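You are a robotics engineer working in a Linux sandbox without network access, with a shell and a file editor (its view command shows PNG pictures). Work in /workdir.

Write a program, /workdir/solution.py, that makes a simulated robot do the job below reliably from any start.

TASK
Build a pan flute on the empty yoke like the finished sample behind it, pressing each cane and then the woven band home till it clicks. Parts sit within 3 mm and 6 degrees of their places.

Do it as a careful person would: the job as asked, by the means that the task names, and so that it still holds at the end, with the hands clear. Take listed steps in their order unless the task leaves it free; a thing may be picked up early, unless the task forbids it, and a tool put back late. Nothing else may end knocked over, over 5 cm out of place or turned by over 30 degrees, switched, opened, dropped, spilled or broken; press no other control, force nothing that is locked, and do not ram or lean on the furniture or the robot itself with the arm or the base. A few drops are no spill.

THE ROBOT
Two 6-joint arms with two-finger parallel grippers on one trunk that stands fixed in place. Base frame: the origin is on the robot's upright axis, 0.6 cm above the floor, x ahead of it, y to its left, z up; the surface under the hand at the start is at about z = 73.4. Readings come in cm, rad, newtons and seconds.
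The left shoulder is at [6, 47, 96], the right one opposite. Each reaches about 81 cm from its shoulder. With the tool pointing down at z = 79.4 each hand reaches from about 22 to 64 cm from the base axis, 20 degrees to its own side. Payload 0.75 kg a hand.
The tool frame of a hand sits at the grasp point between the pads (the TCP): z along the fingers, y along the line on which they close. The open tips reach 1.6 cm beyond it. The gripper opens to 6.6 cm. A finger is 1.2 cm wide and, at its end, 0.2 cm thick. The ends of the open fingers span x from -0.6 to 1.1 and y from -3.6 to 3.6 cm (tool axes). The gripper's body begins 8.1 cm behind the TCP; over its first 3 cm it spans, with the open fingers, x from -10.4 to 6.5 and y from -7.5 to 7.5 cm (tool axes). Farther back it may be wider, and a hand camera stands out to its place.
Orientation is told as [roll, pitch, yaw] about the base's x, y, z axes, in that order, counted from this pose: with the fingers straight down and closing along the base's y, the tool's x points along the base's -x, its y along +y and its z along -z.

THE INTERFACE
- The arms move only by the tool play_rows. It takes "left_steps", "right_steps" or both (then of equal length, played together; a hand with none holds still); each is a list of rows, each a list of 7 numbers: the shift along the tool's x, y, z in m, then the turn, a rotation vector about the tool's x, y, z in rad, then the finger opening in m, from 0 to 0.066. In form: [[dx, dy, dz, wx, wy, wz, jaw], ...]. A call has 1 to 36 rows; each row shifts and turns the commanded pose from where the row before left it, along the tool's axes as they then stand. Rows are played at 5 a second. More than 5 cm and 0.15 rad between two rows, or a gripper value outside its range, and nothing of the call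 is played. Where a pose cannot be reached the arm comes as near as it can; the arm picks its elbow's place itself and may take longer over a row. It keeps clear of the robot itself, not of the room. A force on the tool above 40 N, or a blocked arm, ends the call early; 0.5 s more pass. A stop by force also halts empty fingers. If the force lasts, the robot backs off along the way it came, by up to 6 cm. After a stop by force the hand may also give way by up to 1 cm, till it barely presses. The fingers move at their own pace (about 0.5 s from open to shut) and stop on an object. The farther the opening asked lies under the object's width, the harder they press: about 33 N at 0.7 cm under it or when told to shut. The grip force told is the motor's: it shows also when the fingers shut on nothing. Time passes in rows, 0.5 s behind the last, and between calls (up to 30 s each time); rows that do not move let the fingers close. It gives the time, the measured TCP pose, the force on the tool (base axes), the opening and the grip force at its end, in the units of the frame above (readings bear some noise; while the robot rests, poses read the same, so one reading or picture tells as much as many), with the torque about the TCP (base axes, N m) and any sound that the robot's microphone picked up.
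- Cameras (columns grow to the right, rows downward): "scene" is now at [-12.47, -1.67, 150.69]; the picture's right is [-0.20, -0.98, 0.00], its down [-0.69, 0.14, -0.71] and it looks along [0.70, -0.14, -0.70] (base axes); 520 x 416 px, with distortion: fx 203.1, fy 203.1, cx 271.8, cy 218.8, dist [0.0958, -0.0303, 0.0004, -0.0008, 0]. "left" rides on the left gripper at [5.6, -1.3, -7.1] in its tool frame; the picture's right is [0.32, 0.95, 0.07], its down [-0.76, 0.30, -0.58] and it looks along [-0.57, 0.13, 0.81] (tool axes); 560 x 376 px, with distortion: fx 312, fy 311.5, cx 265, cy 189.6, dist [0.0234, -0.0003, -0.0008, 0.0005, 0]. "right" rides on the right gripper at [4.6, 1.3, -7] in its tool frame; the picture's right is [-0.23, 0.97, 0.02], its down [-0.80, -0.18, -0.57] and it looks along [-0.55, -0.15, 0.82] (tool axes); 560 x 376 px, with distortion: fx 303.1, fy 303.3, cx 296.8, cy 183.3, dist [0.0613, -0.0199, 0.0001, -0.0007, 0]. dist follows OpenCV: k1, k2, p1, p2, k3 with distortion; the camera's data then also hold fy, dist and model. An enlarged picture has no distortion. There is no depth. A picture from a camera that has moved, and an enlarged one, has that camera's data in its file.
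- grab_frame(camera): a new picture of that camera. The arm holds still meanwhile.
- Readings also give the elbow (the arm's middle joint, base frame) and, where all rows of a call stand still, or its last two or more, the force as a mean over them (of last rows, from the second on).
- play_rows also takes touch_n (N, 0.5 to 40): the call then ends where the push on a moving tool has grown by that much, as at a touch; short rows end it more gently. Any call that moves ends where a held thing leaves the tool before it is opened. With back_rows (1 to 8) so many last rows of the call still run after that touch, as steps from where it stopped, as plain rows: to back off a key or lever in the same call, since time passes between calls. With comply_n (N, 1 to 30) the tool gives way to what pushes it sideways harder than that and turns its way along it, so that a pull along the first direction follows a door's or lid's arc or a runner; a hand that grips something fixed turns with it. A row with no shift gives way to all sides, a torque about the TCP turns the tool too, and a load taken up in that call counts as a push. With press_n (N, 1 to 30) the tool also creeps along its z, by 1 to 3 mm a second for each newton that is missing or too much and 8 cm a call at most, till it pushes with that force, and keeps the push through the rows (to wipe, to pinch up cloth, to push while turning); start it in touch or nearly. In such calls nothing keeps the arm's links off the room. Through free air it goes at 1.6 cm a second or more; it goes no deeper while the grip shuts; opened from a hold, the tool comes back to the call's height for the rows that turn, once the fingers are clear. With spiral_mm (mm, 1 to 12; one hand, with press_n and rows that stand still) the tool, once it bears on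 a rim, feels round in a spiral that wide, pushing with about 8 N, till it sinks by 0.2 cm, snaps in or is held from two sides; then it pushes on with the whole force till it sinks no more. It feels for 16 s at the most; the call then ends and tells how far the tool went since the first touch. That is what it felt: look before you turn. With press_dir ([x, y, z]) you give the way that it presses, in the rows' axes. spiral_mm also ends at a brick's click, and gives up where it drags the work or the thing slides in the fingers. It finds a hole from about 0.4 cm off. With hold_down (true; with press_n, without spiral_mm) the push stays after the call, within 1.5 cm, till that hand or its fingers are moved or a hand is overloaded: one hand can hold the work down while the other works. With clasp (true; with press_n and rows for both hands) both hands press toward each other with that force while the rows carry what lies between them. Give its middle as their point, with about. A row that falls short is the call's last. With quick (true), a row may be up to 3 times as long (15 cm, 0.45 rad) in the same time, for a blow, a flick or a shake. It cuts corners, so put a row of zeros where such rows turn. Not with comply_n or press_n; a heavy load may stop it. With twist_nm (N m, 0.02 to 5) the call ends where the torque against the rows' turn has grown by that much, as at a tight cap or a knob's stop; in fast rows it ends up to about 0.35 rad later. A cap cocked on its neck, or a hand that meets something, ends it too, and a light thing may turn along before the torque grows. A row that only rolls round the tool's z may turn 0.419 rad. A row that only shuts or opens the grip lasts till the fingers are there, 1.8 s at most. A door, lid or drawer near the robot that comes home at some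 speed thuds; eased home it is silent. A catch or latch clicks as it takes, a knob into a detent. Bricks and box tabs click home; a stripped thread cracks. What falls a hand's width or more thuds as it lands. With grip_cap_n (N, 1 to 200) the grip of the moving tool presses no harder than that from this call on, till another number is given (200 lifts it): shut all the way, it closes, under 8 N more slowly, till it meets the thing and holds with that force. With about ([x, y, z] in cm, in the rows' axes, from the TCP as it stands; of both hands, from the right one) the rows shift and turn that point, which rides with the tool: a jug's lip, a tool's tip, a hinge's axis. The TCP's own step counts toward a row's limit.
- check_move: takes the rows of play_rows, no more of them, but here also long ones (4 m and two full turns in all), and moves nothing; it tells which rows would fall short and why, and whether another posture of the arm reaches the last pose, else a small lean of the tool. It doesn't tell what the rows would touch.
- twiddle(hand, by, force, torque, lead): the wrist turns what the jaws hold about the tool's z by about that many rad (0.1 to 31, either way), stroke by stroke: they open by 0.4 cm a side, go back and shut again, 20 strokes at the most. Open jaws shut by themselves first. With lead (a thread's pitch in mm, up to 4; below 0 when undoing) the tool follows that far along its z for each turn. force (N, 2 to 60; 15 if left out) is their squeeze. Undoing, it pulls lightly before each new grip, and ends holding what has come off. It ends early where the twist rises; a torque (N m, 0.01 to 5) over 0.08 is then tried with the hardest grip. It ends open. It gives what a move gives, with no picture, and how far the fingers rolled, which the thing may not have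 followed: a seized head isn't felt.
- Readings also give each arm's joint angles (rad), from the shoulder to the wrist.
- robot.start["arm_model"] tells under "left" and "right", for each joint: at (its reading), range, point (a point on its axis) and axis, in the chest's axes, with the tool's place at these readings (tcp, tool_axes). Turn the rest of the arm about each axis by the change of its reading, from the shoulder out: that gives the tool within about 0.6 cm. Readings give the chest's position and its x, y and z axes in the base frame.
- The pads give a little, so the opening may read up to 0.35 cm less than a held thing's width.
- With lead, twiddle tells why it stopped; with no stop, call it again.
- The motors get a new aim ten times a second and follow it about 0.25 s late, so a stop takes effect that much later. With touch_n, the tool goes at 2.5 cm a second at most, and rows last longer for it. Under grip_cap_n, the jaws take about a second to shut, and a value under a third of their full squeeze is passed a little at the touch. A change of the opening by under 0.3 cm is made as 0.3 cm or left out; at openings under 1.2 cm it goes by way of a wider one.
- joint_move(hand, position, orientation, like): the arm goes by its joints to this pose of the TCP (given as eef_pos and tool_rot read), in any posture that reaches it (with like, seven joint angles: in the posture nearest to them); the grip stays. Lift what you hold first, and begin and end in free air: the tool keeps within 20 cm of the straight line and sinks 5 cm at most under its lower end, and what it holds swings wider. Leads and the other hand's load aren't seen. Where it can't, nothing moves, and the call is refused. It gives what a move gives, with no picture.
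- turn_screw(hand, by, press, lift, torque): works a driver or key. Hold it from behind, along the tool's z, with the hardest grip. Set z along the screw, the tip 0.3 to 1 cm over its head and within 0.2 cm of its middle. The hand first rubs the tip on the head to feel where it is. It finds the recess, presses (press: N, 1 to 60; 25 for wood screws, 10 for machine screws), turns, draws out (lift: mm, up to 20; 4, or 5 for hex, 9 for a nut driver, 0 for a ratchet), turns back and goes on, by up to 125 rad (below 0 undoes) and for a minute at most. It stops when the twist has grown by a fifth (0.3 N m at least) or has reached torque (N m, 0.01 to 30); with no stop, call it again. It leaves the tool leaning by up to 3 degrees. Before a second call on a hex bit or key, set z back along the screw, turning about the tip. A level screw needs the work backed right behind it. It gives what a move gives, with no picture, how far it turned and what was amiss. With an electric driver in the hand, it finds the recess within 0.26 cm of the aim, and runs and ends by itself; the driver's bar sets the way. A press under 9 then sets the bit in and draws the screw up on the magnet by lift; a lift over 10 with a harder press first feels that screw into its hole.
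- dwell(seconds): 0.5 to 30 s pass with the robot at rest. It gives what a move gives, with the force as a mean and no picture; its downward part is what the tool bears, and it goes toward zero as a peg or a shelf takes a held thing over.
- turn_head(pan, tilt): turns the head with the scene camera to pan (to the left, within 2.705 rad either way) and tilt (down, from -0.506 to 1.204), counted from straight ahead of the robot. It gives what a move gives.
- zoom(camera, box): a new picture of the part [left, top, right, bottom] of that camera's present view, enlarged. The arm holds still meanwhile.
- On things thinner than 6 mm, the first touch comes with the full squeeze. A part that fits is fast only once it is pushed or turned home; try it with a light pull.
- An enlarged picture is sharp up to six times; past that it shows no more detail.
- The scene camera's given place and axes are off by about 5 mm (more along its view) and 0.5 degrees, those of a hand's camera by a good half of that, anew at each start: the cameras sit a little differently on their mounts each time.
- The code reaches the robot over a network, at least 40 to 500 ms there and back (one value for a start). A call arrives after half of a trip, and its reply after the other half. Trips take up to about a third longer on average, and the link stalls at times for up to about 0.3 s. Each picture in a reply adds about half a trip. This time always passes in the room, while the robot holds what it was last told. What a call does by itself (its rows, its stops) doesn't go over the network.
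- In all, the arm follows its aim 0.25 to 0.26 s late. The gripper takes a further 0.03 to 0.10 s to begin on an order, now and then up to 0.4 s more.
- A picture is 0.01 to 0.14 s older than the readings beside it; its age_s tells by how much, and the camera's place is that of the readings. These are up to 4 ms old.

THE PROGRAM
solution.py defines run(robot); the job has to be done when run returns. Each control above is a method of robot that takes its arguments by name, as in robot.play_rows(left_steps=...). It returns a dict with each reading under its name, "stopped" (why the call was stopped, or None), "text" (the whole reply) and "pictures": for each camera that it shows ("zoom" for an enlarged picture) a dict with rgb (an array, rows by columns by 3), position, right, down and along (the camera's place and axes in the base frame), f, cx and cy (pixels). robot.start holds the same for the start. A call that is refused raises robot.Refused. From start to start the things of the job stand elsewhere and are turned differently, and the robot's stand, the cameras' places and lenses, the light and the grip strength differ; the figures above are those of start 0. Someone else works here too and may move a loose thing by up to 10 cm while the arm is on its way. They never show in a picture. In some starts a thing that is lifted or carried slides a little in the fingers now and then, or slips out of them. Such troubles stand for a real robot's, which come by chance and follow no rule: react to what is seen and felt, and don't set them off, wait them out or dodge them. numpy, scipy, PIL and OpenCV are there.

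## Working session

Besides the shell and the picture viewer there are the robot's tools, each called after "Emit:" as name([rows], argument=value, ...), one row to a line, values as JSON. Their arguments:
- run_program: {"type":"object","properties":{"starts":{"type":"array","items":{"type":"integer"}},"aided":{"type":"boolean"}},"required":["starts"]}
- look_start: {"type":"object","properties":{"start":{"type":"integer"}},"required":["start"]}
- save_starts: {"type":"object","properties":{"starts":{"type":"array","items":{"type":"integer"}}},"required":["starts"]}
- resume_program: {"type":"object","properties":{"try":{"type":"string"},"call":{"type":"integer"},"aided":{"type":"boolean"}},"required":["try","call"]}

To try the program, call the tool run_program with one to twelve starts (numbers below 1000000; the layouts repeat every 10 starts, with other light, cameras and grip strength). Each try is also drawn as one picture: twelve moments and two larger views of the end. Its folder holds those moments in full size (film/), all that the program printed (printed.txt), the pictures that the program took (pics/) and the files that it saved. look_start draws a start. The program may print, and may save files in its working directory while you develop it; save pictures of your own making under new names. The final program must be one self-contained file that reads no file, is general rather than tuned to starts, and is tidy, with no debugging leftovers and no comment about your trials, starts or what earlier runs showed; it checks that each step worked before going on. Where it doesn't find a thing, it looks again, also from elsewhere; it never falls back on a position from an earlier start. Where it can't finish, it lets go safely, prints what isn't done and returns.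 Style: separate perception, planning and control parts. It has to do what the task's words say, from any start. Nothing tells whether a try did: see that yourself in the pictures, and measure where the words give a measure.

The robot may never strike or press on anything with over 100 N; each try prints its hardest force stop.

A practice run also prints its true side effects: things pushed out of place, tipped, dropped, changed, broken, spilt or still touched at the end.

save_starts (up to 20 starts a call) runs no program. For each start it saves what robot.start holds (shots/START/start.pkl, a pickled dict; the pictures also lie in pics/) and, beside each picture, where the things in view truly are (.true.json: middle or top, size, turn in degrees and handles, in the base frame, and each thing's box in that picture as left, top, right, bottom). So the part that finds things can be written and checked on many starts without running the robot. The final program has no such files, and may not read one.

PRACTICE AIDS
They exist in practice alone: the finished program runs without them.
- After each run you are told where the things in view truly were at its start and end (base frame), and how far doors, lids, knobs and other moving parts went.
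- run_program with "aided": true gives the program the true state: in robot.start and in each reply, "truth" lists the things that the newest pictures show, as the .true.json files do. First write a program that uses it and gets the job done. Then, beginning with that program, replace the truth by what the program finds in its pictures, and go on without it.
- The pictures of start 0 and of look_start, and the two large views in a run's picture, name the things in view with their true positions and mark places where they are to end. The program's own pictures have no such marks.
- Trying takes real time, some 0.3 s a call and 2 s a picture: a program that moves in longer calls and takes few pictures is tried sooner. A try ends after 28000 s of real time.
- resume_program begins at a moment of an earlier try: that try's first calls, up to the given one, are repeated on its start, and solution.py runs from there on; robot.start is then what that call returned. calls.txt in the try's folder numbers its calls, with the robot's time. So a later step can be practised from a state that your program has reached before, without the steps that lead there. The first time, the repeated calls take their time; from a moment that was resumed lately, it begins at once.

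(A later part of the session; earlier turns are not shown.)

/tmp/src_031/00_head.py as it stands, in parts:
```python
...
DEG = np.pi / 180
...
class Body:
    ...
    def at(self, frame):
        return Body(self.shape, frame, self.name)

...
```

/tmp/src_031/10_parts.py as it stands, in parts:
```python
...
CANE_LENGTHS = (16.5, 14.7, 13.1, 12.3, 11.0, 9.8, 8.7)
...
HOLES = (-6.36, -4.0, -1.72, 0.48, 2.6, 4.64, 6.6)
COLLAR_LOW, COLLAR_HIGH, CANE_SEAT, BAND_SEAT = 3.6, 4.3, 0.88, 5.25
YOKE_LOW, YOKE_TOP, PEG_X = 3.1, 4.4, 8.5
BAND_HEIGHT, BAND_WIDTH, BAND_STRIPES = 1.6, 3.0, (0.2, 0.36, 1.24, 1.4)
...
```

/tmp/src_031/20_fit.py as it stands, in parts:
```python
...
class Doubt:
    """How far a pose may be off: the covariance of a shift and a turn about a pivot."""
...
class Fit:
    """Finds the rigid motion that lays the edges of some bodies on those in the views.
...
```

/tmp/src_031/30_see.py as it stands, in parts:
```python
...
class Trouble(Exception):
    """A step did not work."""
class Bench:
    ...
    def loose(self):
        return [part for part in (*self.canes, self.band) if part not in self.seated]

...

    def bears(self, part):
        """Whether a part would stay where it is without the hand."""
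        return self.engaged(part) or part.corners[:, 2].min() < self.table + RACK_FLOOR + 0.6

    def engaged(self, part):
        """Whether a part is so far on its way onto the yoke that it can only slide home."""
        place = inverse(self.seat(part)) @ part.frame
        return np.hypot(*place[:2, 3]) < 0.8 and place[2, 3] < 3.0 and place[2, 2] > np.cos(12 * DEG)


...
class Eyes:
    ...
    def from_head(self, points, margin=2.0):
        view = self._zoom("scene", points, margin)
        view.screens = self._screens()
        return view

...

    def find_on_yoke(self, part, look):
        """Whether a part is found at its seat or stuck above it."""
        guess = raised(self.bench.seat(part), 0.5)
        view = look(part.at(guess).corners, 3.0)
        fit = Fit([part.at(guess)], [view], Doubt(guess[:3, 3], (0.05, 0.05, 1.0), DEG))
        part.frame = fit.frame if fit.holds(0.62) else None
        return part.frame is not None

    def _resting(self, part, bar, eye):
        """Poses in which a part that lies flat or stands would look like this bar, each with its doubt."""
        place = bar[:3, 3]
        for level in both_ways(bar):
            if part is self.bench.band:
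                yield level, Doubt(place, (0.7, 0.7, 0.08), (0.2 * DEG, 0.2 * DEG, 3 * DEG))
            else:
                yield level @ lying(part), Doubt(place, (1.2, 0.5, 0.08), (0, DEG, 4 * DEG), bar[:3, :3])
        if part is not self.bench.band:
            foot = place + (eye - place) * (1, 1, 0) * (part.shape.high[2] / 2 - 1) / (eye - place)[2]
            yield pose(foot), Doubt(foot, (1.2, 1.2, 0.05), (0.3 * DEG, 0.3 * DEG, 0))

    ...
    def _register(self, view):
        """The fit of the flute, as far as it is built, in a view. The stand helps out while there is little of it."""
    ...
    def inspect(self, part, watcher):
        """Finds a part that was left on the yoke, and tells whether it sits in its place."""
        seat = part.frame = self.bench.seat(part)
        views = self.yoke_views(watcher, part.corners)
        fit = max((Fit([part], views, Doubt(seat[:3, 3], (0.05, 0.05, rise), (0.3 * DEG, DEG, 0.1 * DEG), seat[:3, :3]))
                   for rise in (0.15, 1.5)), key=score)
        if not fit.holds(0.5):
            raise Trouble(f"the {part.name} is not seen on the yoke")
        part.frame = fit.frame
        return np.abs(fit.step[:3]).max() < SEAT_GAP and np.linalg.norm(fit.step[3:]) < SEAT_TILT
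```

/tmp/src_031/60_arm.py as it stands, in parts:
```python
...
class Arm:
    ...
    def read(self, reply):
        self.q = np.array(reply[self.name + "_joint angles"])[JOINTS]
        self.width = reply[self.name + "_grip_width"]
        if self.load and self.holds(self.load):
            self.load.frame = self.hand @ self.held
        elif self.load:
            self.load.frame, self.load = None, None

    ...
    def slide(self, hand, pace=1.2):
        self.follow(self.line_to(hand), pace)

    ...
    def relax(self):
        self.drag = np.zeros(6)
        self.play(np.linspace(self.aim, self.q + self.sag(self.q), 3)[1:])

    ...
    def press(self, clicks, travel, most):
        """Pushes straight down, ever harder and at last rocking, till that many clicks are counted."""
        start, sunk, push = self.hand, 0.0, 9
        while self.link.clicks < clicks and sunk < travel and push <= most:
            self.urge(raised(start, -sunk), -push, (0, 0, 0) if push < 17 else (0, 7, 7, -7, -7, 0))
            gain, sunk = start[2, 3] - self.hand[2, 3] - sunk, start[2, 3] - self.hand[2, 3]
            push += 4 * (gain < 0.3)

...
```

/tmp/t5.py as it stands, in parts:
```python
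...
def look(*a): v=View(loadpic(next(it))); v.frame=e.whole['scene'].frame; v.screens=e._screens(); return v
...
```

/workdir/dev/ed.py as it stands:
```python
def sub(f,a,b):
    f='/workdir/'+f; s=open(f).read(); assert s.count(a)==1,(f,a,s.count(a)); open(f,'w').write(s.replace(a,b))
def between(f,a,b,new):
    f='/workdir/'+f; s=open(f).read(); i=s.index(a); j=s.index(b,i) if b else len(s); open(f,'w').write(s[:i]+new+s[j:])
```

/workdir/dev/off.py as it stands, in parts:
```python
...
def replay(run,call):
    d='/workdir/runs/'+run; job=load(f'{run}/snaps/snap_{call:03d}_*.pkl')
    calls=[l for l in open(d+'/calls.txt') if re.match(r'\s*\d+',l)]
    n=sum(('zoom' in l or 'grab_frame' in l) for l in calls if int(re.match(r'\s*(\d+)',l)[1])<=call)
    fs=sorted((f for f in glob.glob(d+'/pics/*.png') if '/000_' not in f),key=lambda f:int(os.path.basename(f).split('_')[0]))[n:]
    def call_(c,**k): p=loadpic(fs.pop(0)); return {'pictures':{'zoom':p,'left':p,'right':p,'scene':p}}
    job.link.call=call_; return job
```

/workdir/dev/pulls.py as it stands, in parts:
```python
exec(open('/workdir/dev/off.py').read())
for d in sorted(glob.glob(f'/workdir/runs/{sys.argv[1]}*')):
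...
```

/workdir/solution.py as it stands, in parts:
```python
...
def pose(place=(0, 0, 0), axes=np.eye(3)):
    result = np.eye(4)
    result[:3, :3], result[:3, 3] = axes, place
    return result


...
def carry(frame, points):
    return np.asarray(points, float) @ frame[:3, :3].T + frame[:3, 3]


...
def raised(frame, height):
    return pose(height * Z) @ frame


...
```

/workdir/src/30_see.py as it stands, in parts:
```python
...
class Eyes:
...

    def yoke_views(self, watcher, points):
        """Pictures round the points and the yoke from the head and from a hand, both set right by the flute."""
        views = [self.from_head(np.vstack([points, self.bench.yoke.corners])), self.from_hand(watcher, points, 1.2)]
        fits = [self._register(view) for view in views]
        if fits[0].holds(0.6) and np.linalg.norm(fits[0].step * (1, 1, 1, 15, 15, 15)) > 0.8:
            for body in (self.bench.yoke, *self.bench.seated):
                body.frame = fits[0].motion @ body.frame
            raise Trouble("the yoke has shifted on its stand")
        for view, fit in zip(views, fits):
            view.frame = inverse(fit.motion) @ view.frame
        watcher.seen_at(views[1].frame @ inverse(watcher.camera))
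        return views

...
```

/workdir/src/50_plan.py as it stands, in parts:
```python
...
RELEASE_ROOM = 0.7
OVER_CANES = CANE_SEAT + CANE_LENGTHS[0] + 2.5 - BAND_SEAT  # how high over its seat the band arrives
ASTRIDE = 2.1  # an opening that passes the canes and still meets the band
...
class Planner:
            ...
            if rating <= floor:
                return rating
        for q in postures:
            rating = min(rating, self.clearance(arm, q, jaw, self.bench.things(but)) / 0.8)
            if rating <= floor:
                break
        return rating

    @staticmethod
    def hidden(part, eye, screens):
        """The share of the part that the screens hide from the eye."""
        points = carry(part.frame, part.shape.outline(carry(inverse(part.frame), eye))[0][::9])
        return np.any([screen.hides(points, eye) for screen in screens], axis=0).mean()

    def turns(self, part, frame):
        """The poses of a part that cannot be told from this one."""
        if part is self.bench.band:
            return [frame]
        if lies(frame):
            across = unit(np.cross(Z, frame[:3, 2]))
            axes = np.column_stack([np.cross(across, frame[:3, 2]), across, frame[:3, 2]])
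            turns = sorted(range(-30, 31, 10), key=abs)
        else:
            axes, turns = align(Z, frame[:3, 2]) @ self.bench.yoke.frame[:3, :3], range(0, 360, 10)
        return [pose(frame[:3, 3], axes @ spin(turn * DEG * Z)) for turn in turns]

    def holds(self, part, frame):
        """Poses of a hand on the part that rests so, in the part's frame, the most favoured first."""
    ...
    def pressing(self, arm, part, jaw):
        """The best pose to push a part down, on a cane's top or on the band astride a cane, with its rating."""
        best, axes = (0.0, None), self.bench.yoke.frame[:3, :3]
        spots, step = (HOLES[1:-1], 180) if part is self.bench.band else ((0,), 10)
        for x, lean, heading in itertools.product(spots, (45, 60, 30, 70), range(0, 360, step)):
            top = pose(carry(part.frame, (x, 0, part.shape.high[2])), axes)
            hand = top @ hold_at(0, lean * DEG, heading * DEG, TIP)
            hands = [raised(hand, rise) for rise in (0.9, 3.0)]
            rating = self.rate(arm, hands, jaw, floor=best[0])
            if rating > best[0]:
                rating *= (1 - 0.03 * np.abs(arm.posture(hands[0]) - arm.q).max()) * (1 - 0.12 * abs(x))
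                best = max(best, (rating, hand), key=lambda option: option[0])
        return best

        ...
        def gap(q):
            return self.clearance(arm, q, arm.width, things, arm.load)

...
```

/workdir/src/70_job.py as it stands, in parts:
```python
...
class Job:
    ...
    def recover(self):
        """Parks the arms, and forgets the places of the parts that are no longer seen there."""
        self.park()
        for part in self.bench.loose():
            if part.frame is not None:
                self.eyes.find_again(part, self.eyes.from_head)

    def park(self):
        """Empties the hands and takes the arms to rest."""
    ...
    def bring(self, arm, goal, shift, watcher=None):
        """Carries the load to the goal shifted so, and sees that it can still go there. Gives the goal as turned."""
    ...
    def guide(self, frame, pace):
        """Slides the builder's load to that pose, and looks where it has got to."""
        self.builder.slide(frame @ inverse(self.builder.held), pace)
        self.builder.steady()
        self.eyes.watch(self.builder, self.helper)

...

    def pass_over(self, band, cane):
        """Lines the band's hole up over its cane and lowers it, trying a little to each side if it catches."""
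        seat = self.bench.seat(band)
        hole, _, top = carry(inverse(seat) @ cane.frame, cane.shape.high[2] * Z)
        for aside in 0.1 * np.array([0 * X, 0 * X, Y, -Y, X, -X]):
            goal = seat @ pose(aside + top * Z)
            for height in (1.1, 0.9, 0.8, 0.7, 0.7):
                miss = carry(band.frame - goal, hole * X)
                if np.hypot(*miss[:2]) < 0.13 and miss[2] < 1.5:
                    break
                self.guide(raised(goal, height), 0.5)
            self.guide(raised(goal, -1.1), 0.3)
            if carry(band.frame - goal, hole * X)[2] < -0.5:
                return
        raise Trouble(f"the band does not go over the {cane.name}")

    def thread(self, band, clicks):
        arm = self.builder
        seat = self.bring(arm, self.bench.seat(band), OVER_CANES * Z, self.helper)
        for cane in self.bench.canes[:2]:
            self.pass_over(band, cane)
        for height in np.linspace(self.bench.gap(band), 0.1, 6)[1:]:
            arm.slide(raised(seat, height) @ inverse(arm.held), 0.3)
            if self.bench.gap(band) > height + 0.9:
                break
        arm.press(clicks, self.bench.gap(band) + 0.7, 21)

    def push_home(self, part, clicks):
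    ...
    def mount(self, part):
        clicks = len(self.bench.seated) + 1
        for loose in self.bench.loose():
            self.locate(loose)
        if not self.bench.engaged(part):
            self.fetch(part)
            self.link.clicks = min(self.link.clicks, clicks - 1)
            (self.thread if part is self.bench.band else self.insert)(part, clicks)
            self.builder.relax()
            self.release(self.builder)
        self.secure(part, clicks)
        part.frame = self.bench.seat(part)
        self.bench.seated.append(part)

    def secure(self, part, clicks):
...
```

```bash
cd /workdir && cat > /tmp/t9.py <<'EOF'
import glob,re,numpy as np
for d in sorted(glob.glob('/workdir/runs/0[23][014]_*')):
    try: t=open(d+'/dbg.txt').read()
    except: continue
    if 'pass_over band orange' not in t: continue
    a=t.split('pass_over band red')[-1]; p1,p2=a.split('pass_over band orange')[:2]; p2=p2.split('PRESS')[0]
    f=lambda p:[(np.array(m[0].split(),float),np.array(m[1].split(),float),float(m[2]),np.array(m[3].split(),float)) for m in re.findall(r'WATCH mm \[(.*?)\] tilt \[(.*?)\] yaw (\S+) pinch \[(.*?)\]',p)]
    w1,w2=f(p1),f(p2)
    print(d[14:17]+d[23:],'n1',len(w1),'dips',sum(w[0][2]<123 for w in w1),'last y %.1f z %.0f tilt %.1f %.1f yaw %.1f py %.1f'%(w1[-1][0][1],w1[-1][0][2],*w1[-1][1],w1[-1][2],w1[-1][3][1]),'| n2',len(w2),'dips',sum(w[0][2]<102 for w in w2),'z %.0f'%w2[-1][0][2],'py',*['%.1f'%w[3][1] for w in w2])
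EOF
python3 /tmp/t9.py
```

```text
024101 n1 3 dips 1 last y -0.3 z 106 tilt 0.3 0.2 yaw -0.4 py 0.0 | n2 1 dips 1 z 93 py 0.1
024102 n1 2 dips 1 last y -0.8 z 109 tilt 0.1 0.2 yaw -0.2 py -0.0 | n2 1 dips 1 z 92 py 0.1
024103 n1 2 dips 1 last y 0.6 z 110 tilt 0.4 -0.1 yaw 0.3 py -0.1 | n2 1 dips 1 z 90 py -0.1
024106 n1 2 dips 1 last y 0.5 z 103 tilt -0.2 0.1 yaw -0.3 py 0.1 | n2 3 dips 1 z 91 py 0.0 -0.0 -0.0
024107 n1 2 dips 1 last y -0.8 z 108 tilt 0.1 -0.0 yaw 0.1 py 0.0 | n2 1 dips 1 z 93 py 0.1
024109 n1 5 dips 3 last y -0.3 z 109 tilt -0.1 0.1 yaw -0.3 py -0.0 | n2 1 dips 1 z 92 py -0.0
024115 n1 3 dips 1 last y 0.3 z 108 tilt -0.0 0.4 yaw 0.0 py 0.1 | n2 1 dips 1 z 90 py 0.1
024119 n1 9 dips 4 last y -0.9 z 107 tilt 0.3 0.7 yaw -0.2 py -0.1 | n2 1 dips 1 z 91 py -0.0
030120 n1 5 dips 1 last y -0.2 z 109 tilt -0.0 0.3 yaw 0.1 py -0.0 | n2 1 dips 1 z 93 py 0.1
030121 n1 6 dips 1 last y -0.9 z 110 tilt 0.2 -0.3 yaw -0.2 py 0.2 | n2 1 dips 1 z 91 py 0.1
030122 n1 2 dips 1 last y -0.2 z 111 tilt -0.1 -0.1 yaw 0.2 py -0.1 | n2 1 dips 1 z 93 py -0.1
030123 n1 2 dips 1 last y -0.6 z 102 tilt 0.6 1.0 yaw -0.2 py -0.1 | n2 1 dips 1 z 92 py -0.0
030124 n1 4 dips 1 last y -0.3 z 108 tilt -0.2 0.3 yaw -0.2 py 0.1 | n2 1 dips 1 z 93 py 0.1
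030125 n1 3 dips 1 last y 0.1 z 111 tilt -0.2 0.2 yaw -0.1 py 0.2 | n2 1 dips 1 z 93 py 0.2
030126 n1 8 dips 3 last y -0.3 z 111 tilt 1.0 0.1 yaw -0.2 py 0.0 | n2 1 dips 1 z 90 py -0.0
030127 n1 2 dips 1 last y -0.2 z 111 tilt -0.2 0.1 yaw -0.2 py 0.0 | n2 1 dips 1 z 91 py -0.0
030128 n1 3 dips 1 last y 0.6 z 111 tilt -0.0 -0.2 yaw -0.1 py 0.1 | n2 1 dips 1 z 92 py 0.1
030129 n1 5 dips 2 last y 0.1 z 107 tilt 0.2 0.1 yaw -0.1 py 0.0 | n2 2 dips 2 z 93 py 0.1 0.1
030133 n1 4 dips 1 last y -0.1 z 108 tilt 0.2 0.0 yaw -0.0 py 0.1 | n2 1 dips 1 z 92 py 0.1
030135 n1 3 dips 1 last y 0.6 z 112 tilt -0.2 0.1 yaw -0.2 py 0.3 | n2 1 dips 1 z 93 py 0.4
031124 n1 4 dips 2 last y -1.0 z 103 tilt 0.2 0.8 yaw -0.3 py -0.0 | n2 1 dips 1 z 93 py 0.1
031135 n1 6 dips 1 last y 0.2 z 106 tilt 0.0 0.3 yaw 0.1 py 0.1 | n2 1 dips 1 z 96 py 0.1
031140 n1 3 dips 1 last y -1.1 z 110 tilt 0.0 -0.1 yaw -0.3 py 0.1 | n2 1 dips 1 z 90 py -0.0
031143 n1 3 dips 1 last y 0.7 z 112 tilt -0.1 0.1 yaw -0.0 py 0.1 | n2 1 dips 1 z 93 py 0.1
031144 n1 4 dips 2 last y 0.2 z 109 tilt -0.1 -0.1 yaw 0.5 py 0.1 | n2 1 dips 1 z 96 py 0.1
031145 n1 3 dips 1 last y -0.6 z 105 tilt -0.0 0.5 yaw -0.2 py 0.1 | n2 1 dips 1 z 95 py 0.3
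031146 n1 3 dips 1 last y -0.1 z 110 tilt -0.1 0.2 yaw 0.0 py -0.0 | n2 1 dips 1 z 90 py -0.0
031147 n1 5 dips 1 last y -0.1 z 106 tilt -0.1 0.3 yaw -0.4 py 0.0 | n2 1 dips 1 z 91 py -0.0
031148 n1 3 dips 1 last y 0.3 z 110 tilt 0.1 -0.3 yaw -0.3 py 0.1 | n2 1 dips 1 z 91 py 0.1
031149 n1 7 dips 3 last y -0.6 z 103 tilt -0.5 0.9 yaw -0.4 py -0.0 | n2 1 dips 1 z 90 py -0.1
```

```bash
cd /workdir && python3 - <<'EOF'
exec(open('/workdir/dev/ed.py').read())
between('src/70_job.py','    def pass_over(self','        for height in np.linspace(self.bench.gap(band)','''    def dip(self, band, goal, hole):
        """Lowers the band past this pose, and tells whether that hole has got beneath it."""
        self.guide(raised(goal, -1.1), 0.3)
        return carry(band.frame - goal, hole * X)[2] < -0.5

    def pass_over(self, band, seat):
        """Lines the band up over the longest cane and lowers it, trying a little to each side if it catches."""
        for aside in 0.1 * np.array([0 * X, 0 * X, 0 * X, Y, -Y, X, -X]):
            goal = seat @ pose(aside + CANE_TOPS[0] * Z)
            for height in (1.1, 0.9, 0.8, 0.7, 0.7):
                miss = carry(band.frame - goal, HOLES[0] * X)
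                if np.hypot(*miss[:2]) < 0.13 and miss[2] < 1.5:
                    break
                self.guide(raised(goal, height), 0.5)
            if self.dip(band, goal, HOLES[0]):
                return
        raise Trouble("the band does not go over the longest cane")

    def thread(self, band, clicks):
        arm = self.builder
        seat = self.bring(arm, self.bench.seat(band), OVER_CANES * Z, self.helper)
        self.pass_over(band, seat)
        if not any(self.dip(band, raised(seat, CANE_TOPS[1]), HOLES[1]) for _ in range(3)):
            raise Trouble("the band does not go over the second cane")
''')
sub('src/10_parts.py','YOKE_LOW, YOKE_TOP, PEG_X','CANE_TOPS = [CANE_SEAT + length - BAND_SEAT for length in CANE_LENGTHS]  # over the band\'s seat\nYOKE_LOW, YOKE_TOP, PEG_X')
sub('src/50_plan.py','OVER_CANES = CANE_SEAT + CANE_LENGTHS[0] + 2.5 - BAND_SEAT','OVER_CANES = CANE_TOPS[0] + 2.5')
sub('src/30_see.py','''    def yoke_views(self''','''    @staticmethod
    def _shifted(fit):
        return fit.holds(0.6) and np.linalg.norm(fit.step * (1, 1, 1, 15, 15, 15)) > 0.8

    def find_yoke(self):
        """Follows the flute if it has shifted on its stand."""
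        flute = [self.bench.yoke, *self.bench.seated]
        fit = self._register(self.from_head(np.vstack([body.corners for body in flute])))
        for body in flute if self._shifted(fit) else ():
            body.frame = fit.motion @ body.frame

    def yoke_views(self''')
sub('src/30_see.py','''        if fits[0].holds(0.6) and np.linalg.norm(fits[0].step * (1, 1, 1, 15, 15, 15)) > 0.8:
            for body in (self.bench.yoke, *self.bench.seated):
                body.frame = fits[0].motion @ body.frame
''','''        if self._shifted(fits[0]):
''')
sub('src/70_job.py','''        self.park()
        for part in self.bench.loose():''','''        self.park()
        if self.bench.yoke:
            self.eyes.find_yoke()
        for part in self.bench.loose():''')
EOF
python3 dev/lint.py; cat src/*.py dev/dbg.py dev/t_x.py > solution.py
```

```text
1762 lines; >100: 88 >110: 29 >120: 0
```

Emit:
resume_program(try="031_start141", call=373)

```text
start 141: the program ran to its end; ended at 1213 s after 337 calls; force stops 0; side effects: flute yoke tipped; picture: runs/039_start141/film.png
truly, at the start (base frame, cm): red-banded cane middle [64.1, -35.3, 82.5], turned -89.0 degrees; orange-banded cane middle [62.9, 16.0, 81.6], turned -89.0 degrees; yellow-banded cane middle [62.6, 26.4, 80.8], turned -89.0 degrees; green-banded cane middle [64.0, -30.1, 80.4], turned -89.0 degrees; teal-banded cane middle [63.0, 10.9, 79.8], turned -89.0 degrees; blue-banded cane middle [62.7, 21.2, 79.2], turned -89.0 degrees; purple-banded cane middle [64.2, -40.5, 78.6], turned -89.0 degrees; woven band middle [51.8, -19.9, 74.6], turned -70.0 degrees; flute yoke middle [62.5, -8.4, 78.5], turned -89.0 degrees
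truly, at the end (base frame, cm): red-banded cane middle [68.8, -2.4, 75.7], turned -68.0 degrees; orange-banded cane middle [68.8, -4.9, 75.7], turned 11.0 degrees; yellow-banded cane middle [68.9, -7.3, 75.7], turned -64.0 degrees; green-banded cane middle [69.4, -9.5, 75.7], turned -69.0 degrees; teal-banded cane middle [69.5, -11.7, 75.6], turned -31.0 degrees; blue-banded cane middle [69.7, -13.8, 75.6], turned -65.0 degrees; purple-banded cane middle [70.0, -15.8, 75.6], turned -71.0 degrees; woven band middle [61.5, -8.0, 78.8], turned -83.0 degrees; flute yoke middle [67.0, -9.9, 76.0], turned -68.0 degrees; finished sample flute middle [91.4, -7.7, 91.9], turned -89.0 degrees
Trying again, as the band is not where it was.
Trying again, as the right arm cannot reach there.
Trying again, as the band is not seen in the hand.
Trying again, as the band has slid too far in the grip.
Trying again, as the right arm cannot reach there.
Trying again, as no way was found to take the band.
^
  File "solution.py", line 803, in sight
    raise Trouble(f"the {part.name} is not where it was")
<run_path>.Trouble: the band is not where it was
```

```bash
cd /workdir && grep -n "TROUBLE\|heard\|> pick\|> put\|> thread\|> push_home\|> dip\|transfer\|PRESS\|INSPECT\|find_yoke\|_register" runs/039_start141/dbg.txt | cut -c1-140 | head -70
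```

```text
3:[373]    transfer right band 0.00 at [ 5.06 -0.    1.29] lean 25 az 110 q [ 0.27  0.91  1.22  0.5   1.12 -1.89]
4:[373] > pick right band  t=0
14:[381] > put right  t=606
28:[389]    transfer right band 0.00 at [ 8.62 -0.    1.24] lean 56 az 121 q [ 0.41  1.16  0.96  0.99  1.39 -2.11]
29:[389] > pick right band  t=620
44:[403]    transfer right band 0.00 at [8.62 0.   1.24] lean 55 az 121 q [ 0.28  1.15  0.98  0.93  1.47 -2.17]
45:[403] > pick right band  t=648
57:[413] > thread band  t=677
88:[439] > dip band   t=706
93:[443] > dip band   t=710
107:[456]    PRESS calls 5 moved [-3.47  0.53 -5.84]
113:[461]     fit 40 _register  8 sup [0.62] [852] step [ 0.04  0.03 -0.02] [ 0.21 -0.69  0.04]
114:[461]     fit 41 _register  8 sup [0.62] [851] step [ 0.05  0.02 -0.03] [ 0.17 -0.78 -0.  ]
115:[461]    INSPECT band False [-0.85 -0.09 34.88] tilt [ 4.18 -0.57] f 41 clicks 7 []
116:[461] > push_home band  t=735
133:[476]    PRESS calls 7 moved [ 0.78 -4.44 -4.62]
136:[480]    INSPECT band False [-0.11  0.93 30.14] tilt [ 5.05 -1.2 ] f 46 clicks 7 []
137:[480] > push_home band  t=762
151:[491]    transfer right band 0.00 at [8.62 0.   1.24] lean 60 az 90 q [ 0.21  1.16  0.73  1.12  1.26 -1.79]
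152:[491] > pick right band  t=780
162:[499] > thread band  t=804
168:[504]     fit 52 _register  8 sup [0.13] [2400] step [-0.27  0.03 -0.04] [0.13 0.08 0.01]
169:[504]     fit 53 _register  8 sup [0.13] [2396] step [-0.28  0.46 -0.13] [ 0.34  0.56 -0.46]
170:[504]     fit 54 _register  8 sup [0.15] [1849] step [0.1  0.09 0.08] [ 0.08  0.03 -0.11]
171:[504]     fit 55 _register  8 sup [0.16] [1906] step [-0.    0.34  0.21] [-0.39 -2.92 -0.98]
178:[505]    TEXT heard: thud
180:[509]     fit 59 _register  8 sup [0.17] [2395] step [-0.13  0.04  0.06] [ 0.09  0.   -0.12]
181:[509]     fit 60 _register  8 sup [0.19] [2296] step [-0.55  0.05 -0.24] [-2.06 -2.23  0.95]
182:[509]     fit 61 _register  8 sup [0.19] [1838] step [-0.11  0.15  0.12] [ 0.29 -0.07  0.12]
183:[509]     fit 62 _register  8 sup [0.21] [1954] step [0.83 0.56 0.33] [-2.12  1.93  1.43]
190:[514]     fit 66 _register  8 sup [0.2] [2352] step [-0.03  0.04  0.13] [ 0.11  0.01 -0.09]
191:[514]     fit 67 _register  8 sup [0.19] [2358] step [-0.22  0.05  0.24] [ 0.3   0.02 -1.03]
192:[514]     fit 68 _register  8 sup [0.23] [1942] step [0.05 0.05 0.05] [ 0.25 -0.2   0.1 ]
193:[514]     fit 69 _register  8 sup [0.23] [1937] step [0.04 0.07 0.05] [ 0.28 -0.44  0.18]
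198:[519]     fit 71 _register  8 sup [0.17] [2386] step [-0.05  0.04  0.04] [-0.06  0.05 -0.04]
199:[519]     fit 72 _register  8 sup [0.19] [2324] step [-0.39  0.05 -0.18] [-2.01 -1.22 -0.56]
200:[519]     fit 73 _register  8 sup [0.21] [1927] step [ 0.04 -0.04 -0.06] [-0.07 -0.03  0.06]
201:[519]     fit 74 _register  8 sup [0.23] [1923] step [-0.15  0.43  0.25] [ 0.72 -1.73  0.13]
206:[524]     fit 76 _register  8 sup [0.19] [2354] step [-0.14  0.03  0.05] [ 0.37 -0.01 -0.06]
207:[524]     fit 77 _register  8 sup [0.21] [2287] step [-0.47  0.06 -0.3 ] [-2.87 -1.32  0.34]
208:[524]     fit 78 _register  8 sup [0.22] [1927] step [ 0.01 -0.03 -0.01] [-0.12  0.1   0.08]
209:[524]     fit 79 _register  8 sup [0.22] [1935] step [ 0.08 -0.12 -0.06] [-0.42 -0.23 -0.4 ]
214:[528]     fit 81 _register  8 sup [0.19] [2355] step [-0.12  0.03  0.01] [ 0.17 -0.06 -0.1 ]
215:[528]     fit 82 _register  8 sup [0.21] [2378] step [-0.87 -0.    0.12] [ 0.85 -1.1   0.12]
216:[528]     fit 83 _register  8 sup [0.22] [1925] step [-0.04  0.11  0.05] [ 0.35 -0.12  0.17]
217:[528]     fit 84 _register  8 sup [0.23] [1865] step [-0.19  0.11 -0.11] [-1.69 -1.83  0.43]
222:[528] > dip band   t=845
225:[532]     fit 88 _register  8 sup [0.2] [2275] step [-0.1   0.02  0.04] [ 0.41 -0.23 -0.02]
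226:[532]     fit 89 _register  8 sup [0.22] [2100] step [-0.5  -0.18 -0.97] [-0.41 -1.01  2.27]
227:[532]     fit 90 _register  8 sup [0.21] [1843] step [-0.01 -0.01  0.01] [-0.06 -0.02 -0.02]
228:[532]     fit 91 _register  8 sup [0.21] [1846] step [ 0.02 -0.02  0.  ] [-0.13 -0.19 -0.16]
233:[537]     fit 93 _register  8 sup [0.2] [2363] step [-0.09  0.04  0.01] [-0.05 -0.05 -0.12]
234:[537]     fit 94 _register  8 sup [0.2] [2369] step [-0.11  0.05  0.16] [ 0.13 -1.92 -0.86]
235:[537]     fit 95 _register  8 sup [0.23] [1925] step [-0.02  0.01  0.  ] [ 0.06 -0.   -0.14]
236:[537]     fit 96 _register  8 sup [0.23] [1925] step [-0.02  0.01  0.  ] [ 0.04 -0.05 -0.26]
243:[541]     fit 100 _register  8 sup [0.18] [2377] step [-0.09  0.03  0.1 ] [ 0.37 -0.02 -0.24]
244:[541]     fit 101 _register  8 sup [0.2] [2361] step [0.13 0.04 0.42] [ 2.1  -1.3  -0.92]
245:[541]     fit 102 _register  8 sup [0.23] [1925] step [ 0.03 -0.01 -0.02] [ 0.03  0.03 -0.05]
246:[541]     fit 103 _register  8 sup [0.23] [1925] step [ 0.05 -0.02 -0.03] [ 0.02  0.03 -0.08]
251:[545]     fit 105 _register  8 sup [0.17] [2372] step [-0.03  0.04  0.07] [-0.08 -0.04  0.08]
252:[545]     fit 106 _register  8 sup [0.24] [2161] step [-0.17 -0.25 -1.25] [-3.82 -4.59 -0.46]
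253:[545]     fit 107 _register  8 sup [0.23] [1926] step [ 0.01 -0.   -0.01] [ 0.03 -0.01  0.04]
254:[545]     fit 108 _register  8 sup [0.23] [1925] step [ 0.01  0.01 -0.01] [0.05 0.   0.12]
263:[549] > put right  t=883
279:[562]     fit 115 _register  8 sup [0.18] [2412] step [-0.1   0.05  0.06] [-0.05 -0.03 -0.05]
280:[562]     fit 116 _register  8 sup [0.22] [2140] step [-0.16 -0.25 -0.92] [ 0.   -0.14  2.35]
284:[563]    transfer right band 0.00 at [ 8.62 -0.    1.24] lean 55 az 92 q [ 0.4   0.91  1.51  1.38  0.91 -2.23]
285:[563] > pick right band  t=910
295:[571] > thread band  t=936
301:[576]     fit 121 _register  8 sup [0.17] [2412] step [-0.13  0.03  0.08] [ 0.22 -0.   -0.02]
```

View /workdir/runs/039_start141/film.png

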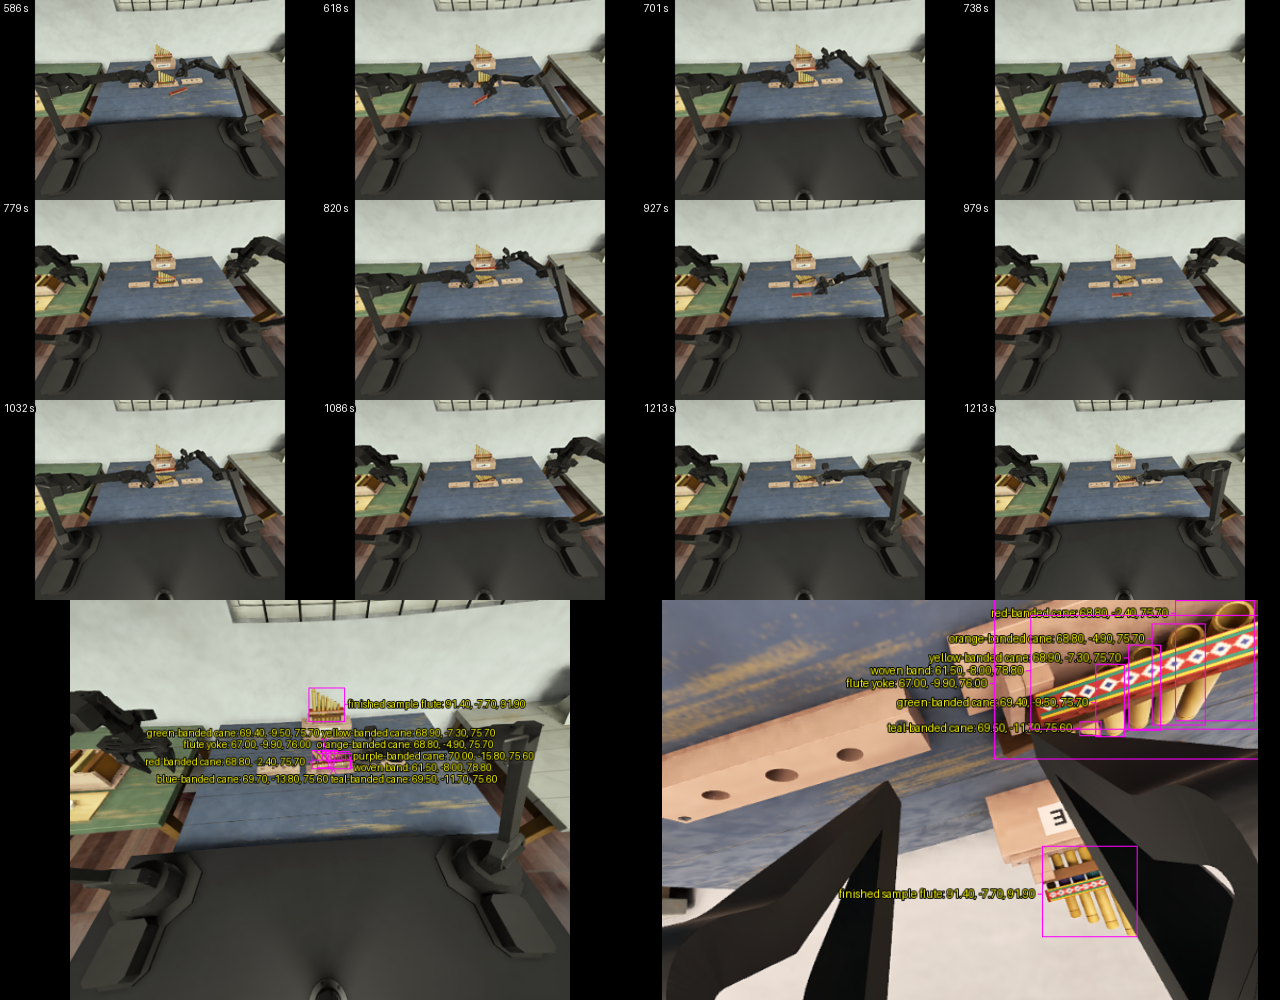

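```bash
cd /workdir && sed -n '30,36p;86,150p' runs/039_start141/dbg.txt | grep -v "> guide\|> travel\|> post" | cut -c1-135; echo; for d in runs/03[01]_*; do echo -n "$(echo $d | cut -c6-8,15-) "; sed -n '/> thread/,$p' $d/dbg.txt | grep -c push_home | tr '\n' ' '; sed -n '/> thread/,$p' $d/dbg.txt | grep -m1 PRESS | sed 's/.*calls//; s/moved//' | tr '\n' ';'; done
```

```text
[391]     fit 6 find_hand  11 sup [0.74] [648] step [0.11 0.18 0.05] [-0.21 -0.52 -0.14]
[391]     fit 7 sight band 1 sup [0.7] [246] step [-1.58  0.49 -0.69] [0.   0.76 0.71]
[391] > recover t=632
[391] > park t=632
[392] > release left t=633
[393]    grip left 7.45 -> 6.6 0.0
[439]     fit 32 watch band 1 sup [0.76 0.65] [821, 611] step [0.04 0.   0.06] [-0.01 -0.08 -0.1 ]
[439]    WATCH mm [ -0.25  -2.94 126.2 ] tilt [-0.21  0.7 ] yaw 0.1 pinch [8.6 0.1 1.6] f 32
[439] > dip band   t=706
[440]    slide right miss mm [ 1.41 -0.63  0.11] deg [-0.17 -0.01 -0.5 ] F [2. 1. 2.] w 2.89
[443]     fit 35 watch band 1 sup [0.78 0.63] [838, 602] step [-0.2   0.02 -0.07] [ 0.08 -0.36  0.21]
[443]    WATCH mm [  0.42  -0.   109.53] tilt [-0.1  -0.37] yaw -0.3 pinch [8.7 0.3 1.6] f 35
[443] > dip band   t=710
[444]    slide right miss mm [1.33 0.12 0.28] deg [ 0.36 -0.29  0.23] F [-14.  -2.   1.] w 2.89
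[447]     fit 38 watch band 1 sup [0.74 0.64] [816, 588] step [-0.09  0.03  0.08] [0.4  1.73 0.9 ]
[447]    WATCH mm [-0.62 -1.66 94.74] tilt [0.78 1.43] yaw 1.1 pinch [8.7 0.4 1.6] f 38
[448]    slide right miss mm [-1.54  1.03  2.26] deg [-0.1   0.22  0.01] F [15.  3. -1.] w 2.89
[449]    slide right miss mm [-1.72  0.5  -1.59] deg [-0.17  0.27  0.29] F [-6. -0.  2.] w 2.89
[450]    slide right miss mm [-2.09  0.76 -3.38] deg [-0.03  0.36  0.27] F [-14.  -2.   2.] w 2.89
[451]    slide right miss mm [ 1.76  0.55 12.96] deg [ 0.86 -0.35  0.05] F [-21.  -7.  10.] w 2.91
[452]    urge -9 right miss mm [-2.11  0.03 -3.71] deg [-0.49  0.14  0.32] F [5. 0. 6.] w 2.91
[453]    urge -9 right miss mm [-2.22  0.08  0.2 ] deg [-0.43 -0.12  0.42] F [ 5. -0.  8.] w 2.91
[454]    urge -13 right miss mm [-2.83  0.17 -1.06] deg [-0.39  0.07  0.5 ] F [-7. -3. 13.] w 2.91
[455]    urge -17 right miss mm [-3.78  0.39 -0.43] deg [-0.33  0.34  0.76] F [-6. -2. 16.] w 2.91
[456]    urge -21 right miss mm [-3.47  0.53 -0.84] deg [-0.31  0.32  0.8 ] F [ 2. -3. 22.] w 2.91
[456]    PRESS calls 5 moved [-3.47  0.53 -5.84]
[457] > release right t=732
[458]    grip right 3.76 -> 3.8 0.0
[459]    slide right miss mm [ 1.05 -0.78  1.04] deg [-0.18 -0.17  0.18] F [14.  3. -3.] w 3.8
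[459] > secure band  t=735
[461]     fit 40 _register  8 sup [0.62] [852] step [ 0.04  0.03 -0.02] [ 0.21 -0.69  0.04]
[461]     fit 41 _register  8 sup [0.62] [851] step [ 0.05  0.02 -0.03] [ 0.17 -0.78 -0.  ]
[461]    INSPECT band False [-0.85 -0.09 34.88] tilt [ 4.18 -0.57] f 41 clicks 7 []
[461] > push_home band  t=735
[462]    grip right 3.6 -> 3.48 0.3
[464]     fit 42 find_hand  11 sup [0.71] [539] step [0.31 0.06 0.06] [-0.06  0.37  0.13]
[464]     fit 43 sight band 1 sup [0.88] [525] step [ 0.05  0.07 -0.04] [ 0.35 -2.87 -0.25]
[465]    slide right miss mm [-1.82 -2.05 -7.18] deg [-0.26  0.77 -0.02] F [2. 1. 1.] w 3.48
[466]    slide right miss mm [1.21 1.22 1.87] deg [ 0.13 -0.19 -0.31] F [ 3. -0. -4.] w 3.48
[467]    slide right miss mm [-1.78  0.5  -0.01] deg [-0.2  -0.19  0.57] F [-4. -0.  1.] w 3.48
[468]    slide right miss mm [ 2.42 -1.22 -1.41] deg [ 0.23  0.17 -0.38] F [-8. -3.  3.] w 3.48
[469]    slide right miss mm [ 1.89 -0.25  2.26] deg [ 1.06 -0.07 -0.61] F [12.  2.  4.] w 2.08
[470]    urge -9 right miss mm [ 0.56 -0.21 -0.38] deg [-0.12 -0.06 -0.15] F [ 1. -0.  8.] w 2.08
[471]    urge -13 right miss mm [ 0.26 -1.04  0.61] deg [-0.01  0.06  0.13] F [-10.  -3.  11.] w 2.08
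[472]    urge -17 right miss mm [ 0.69 -3.71 -1.99] deg [-0.19  0.51 -0.18] F [ 4. -0. 15.] w 2.08
[473]    urge -21 right miss mm [-0.01 -3.69 -0.51] deg [-0.08  0.4  -0.09] F [-6. -3. 19.] w 2.08
[474]    urge -25 right miss mm [ 0.87 -3.8  -0.71] deg [ 0.09  0.77 -0.32] F [-9. -4. 23.] w 2.16
[475]    urge -29 right miss mm [ 0.65 -3.69 -0.68] deg [ 0.24  0.86 -0.49] F [-7. -2. 26.] w 2.16
[476]    urge -33 right miss mm [ 0.78 -4.44 -0.97] deg [ 0.08  0.74 -1.06] F [ 0. -1. 30.] w 2.16
[476]    PRESS calls 7 moved [ 0.78 -4.44 -4.62]
[478]    slide right miss mm [-0.56  0.06 -1.27] deg [ 0.07 -0.27 -0.01] F [-14.  -4.   2.] w 3.61
[480]    INSPECT band False [-0.11  0.93 30.14] tilt [ 5.05 -1.2 ] f 46 clicks 7 []
[480] > push_home band  t=762
[481]    grip right 3.6 -> 3.61 0.0
[481] > recover t=765
[481] > park t=765
[482] > release left t=766
[483]    grip left 7.45 -> 6.6 0.0
[484] > release right t=768
[485]    grip right 4.46 -> 4.42 0.2
[491]     fit 48 find_again band 1 sup [0.74] [703] step [0.1  0.03 0.1 ] [ 0.19 -0.48 -0.06]
[491] > mount band t=780
[491] > fetch band t=780

030120 0  2  [-0.38 -0.13 -3.26];030121 0  4  [ 0.22  0.35 -1.67];030122 0  4  [-0.58 -0.98 -8.43];030123 1  5  [-0.14 -1.29 -9.56];030124 0  3  [-0.89  0.66 -0.35];030125 0  3  [ 0.03 -0.29 -1.98];030126 1  5  [-0.03 -2.17 -8.85];030127 0  4  [-0.13 -0.03 -2.16];030128 1  4  [ 0.52 -0.2  -2.05];030129 1  4  [ 0.6   0.25 -2.04];030133 1  5  [-1.24  1.43 -8.13];030135 1  4  [ 0.85  0.02 -1.61];031124 1  4  [ 0.03 -0.44 -0.74];031135 1  4  [ 0.31  0.41 -3.18];031140 0  4  [ 0.46  0.58 -4.27];031141 0 031142 0 031143 0  3  [ 0.26  0.67 -1.3 ];031144 0  4  [-2.77 -0.48 -7.84];031145 0  3  [-2.82 -0.42 -9.65];031146 0  5  [-1.01 -1.67 -8.99];031147 0  4  [-0.17  0.04 -2.69];031148 0  3  [-0.33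  0.93 -2.37];031149 1  6  [-0.32 -1.19 -8.78];
```

```bash
cd /workdir && python3 - <<'EOF'
exec(open('/workdir/dev/ed.py').read())
# a band on the canes is never taken for a loose one
sub('src/30_see.py','''    def bears(self, part):''','''    def run_in(self, part):
        """How far above its seat a part is already guided by its hole or by the canes."""
        return CANE_TOPS[2] if part is self.band else 3.0

    def bears(self, part):''')
sub('src/30_see.py','place[2, 3] < 3.0 and','place[2, 3] < self.run_in(part) and')
between('src/30_see.py','    def find_on_yoke(self','    def _resting(self','''    def _over_seat(self, part, views):
        """The best fit of a part, given at its seat, that sits there or is stuck above it."""
        doubts = (Doubt(part.frame[:3, 3], (0.05, 0.05, rise), np.radians((0.3, tilt, 0.1)), part.frame[:3, :3])
                  for rise, tilt in ((0.15, 1), (1.5, 1.5), (5, 2)))
        fits = [Fit([part], views, doubt) for doubt in doubts]
        return max(fits, key=lambda fit: fit.score - (fit.step[2] < -0.5))

    def find_on_yoke(self, part, look):
        """Whether a part is found at its seat or stuck above it."""
        guess = part.at(self.bench.seat(part))
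        fit = self._over_seat(guess, [look(np.vstack([guess.corners, guess.corners + 9 * Z]), 3.0)])
        part.frame = fit.frame if fit.holds(0.62) and fit.step[2] > -0.5 else None
        return part.frame is not None

''')
sub('src/30_see.py','''        seat = part.frame = self.bench.seat(part)
        views = self.yoke_views(watcher, part.corners)
        fit = max((Fit([part], views, Doubt(seat[:3, 3], (0.05, 0.05, rise), (0.3 * DEG, DEG, 0.1 * DEG), seat[:3, :3]))
                   for rise in (0.15, 1.5)), key=score)
''','''        part.frame = self.bench.seat(part)
        fit = self._over_seat(part, self.yoke_views(watcher, part.corners))
''')
sub('src/30_see.py','''        if self._shifted(fits[0]):
''','''        if not any(fit.holds(0.5) for fit in fits):
            raise Trouble("the yoke is not seen on its stand")
        if self._shifted(fits[0]):
''')
sub('src/70_job.py','''        arm.press(clicks, self.bench.gap(band) + 0.7, 21)
''','''        if self.bench.gap(band) < 1.8:
            arm.press(clicks, self.bench.gap(band) + 0.7, 21)
        else:  # it has wedged: levelled again, it slides down when it is let go
            arm.relax()
            arm.slide(raised(arm.hand, 1.0), 0.3)
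''')
sub('src/50_plan.py','''        spots, step = (HOLES[1:-1], 180) if part is self.bench.band else ((0,), 10)
''','''        spots, step = (HOLES[1:-1], 180) if part is self.bench.band else ((0,), 10)
        high_side = np.clip(80 * part.frame[2, 0], spots[0], spots[-1])
''')
sub('src/50_plan.py','(1 - 0.12 * abs(x))','(1 - 0.11 * abs(x - high_side))')
EOF
python3 dev/lint.py; grep -h "_register" runs/03[01]_*/dbg.txt | sed 's/.*sup \[\([0-9.]*\)\].*/\1/' | sort -n | uniq -c | head -8 | tr '\n' ';'
cat > /tmp/t10.py <<'EOF'
# replay all inspects with the new fit
exec(open('/workdir/dev/off.py').read())
def log(*a): pass
d=sys.argv[1]; out=[]
for c,name,ok,z in re.findall(r'\[(\d+)\] +INSPECT (\w+)[ a-z]* (True|False) \[ *\S+ +\S+ +(\S+) *\]',open(f'/workdir/runs/{d}/dbg.txt').read()):
    try: job=replay(d,int(c)-2)
    except IndexError: continue
    job.link.robot.last={}; b=job.bench; p=[x for x in b.canes+[b.band] if x.name.startswith(name)][0]
    try: r=job.eyes.inspect(p,job.helper); g=10*b.gap(p)
    except Trouble as e: r,g=str(e),0
    out.append('.' if str(r)==ok and abs(g-float(z))<1 else f'{name}:{ok}{z}->{r}{g:.1f}')
print(d,*out)
EOF
(ls runs | grep -E '^(031_start14[3-9]|030_start1(23|26|28|33)|039)' | timeout 550 xargs -P 2 -n 1 python3 /tmp/t10.py 2>&1 | tail -20)
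```

```text
unused local _over_seat self
1777 lines; >100: 88 >110: 31 >120: 0
031_start148 . . . . . . . .
Traceback (most recent call last):
  File "/tmp/t10.py", line 9, in <module>
    try: r=job.eyes.inspect(p,job.helper); g=10*b.gap(p)
           ~~~~~~~~~~~~~~~~^^^^^^^^^^^^^^
  File "<string>", line 44, in g
  File "/workdir/src/30_see.py", line 364, in inspect
    fit = self._over_seat(part, self.yoke_views(watcher, part.corners))
                                ~~~~~~~~~~~~~~~^^^^^^^^^^^^^^^^^^^^^^^
  File "/workdir/src/30_see.py", line 327, in yoke_views
    views = [self.from_head(np.vstack([points, self.bench.yoke.corners])), self.from_hand(watcher, points, 1.2)]
             ~~~~~~~~~~~~~~^^^^^^^^^^^^^^^^^^^^^^^^^^^^^^^^^^^^^^^^^^^^^^
  File "/workdir/src/30_see.py", line 104, in from_head
    view = self._zoom("scene", points, margin)
  File "/workdir/src/30_see.py", line 95, in _zoom
    view = View(self.link.call("zoom", camera=camera, box=box)["pictures"]["zoom"])
                ~~~~~~~~~~~~~~^^^^^^^^^^^^^^^^^^^^^^^^^^^^^^^^
  File "<string>", line 14, in call_
IndexError: pop from empty list
031_start149 . . . . . . . . .
```

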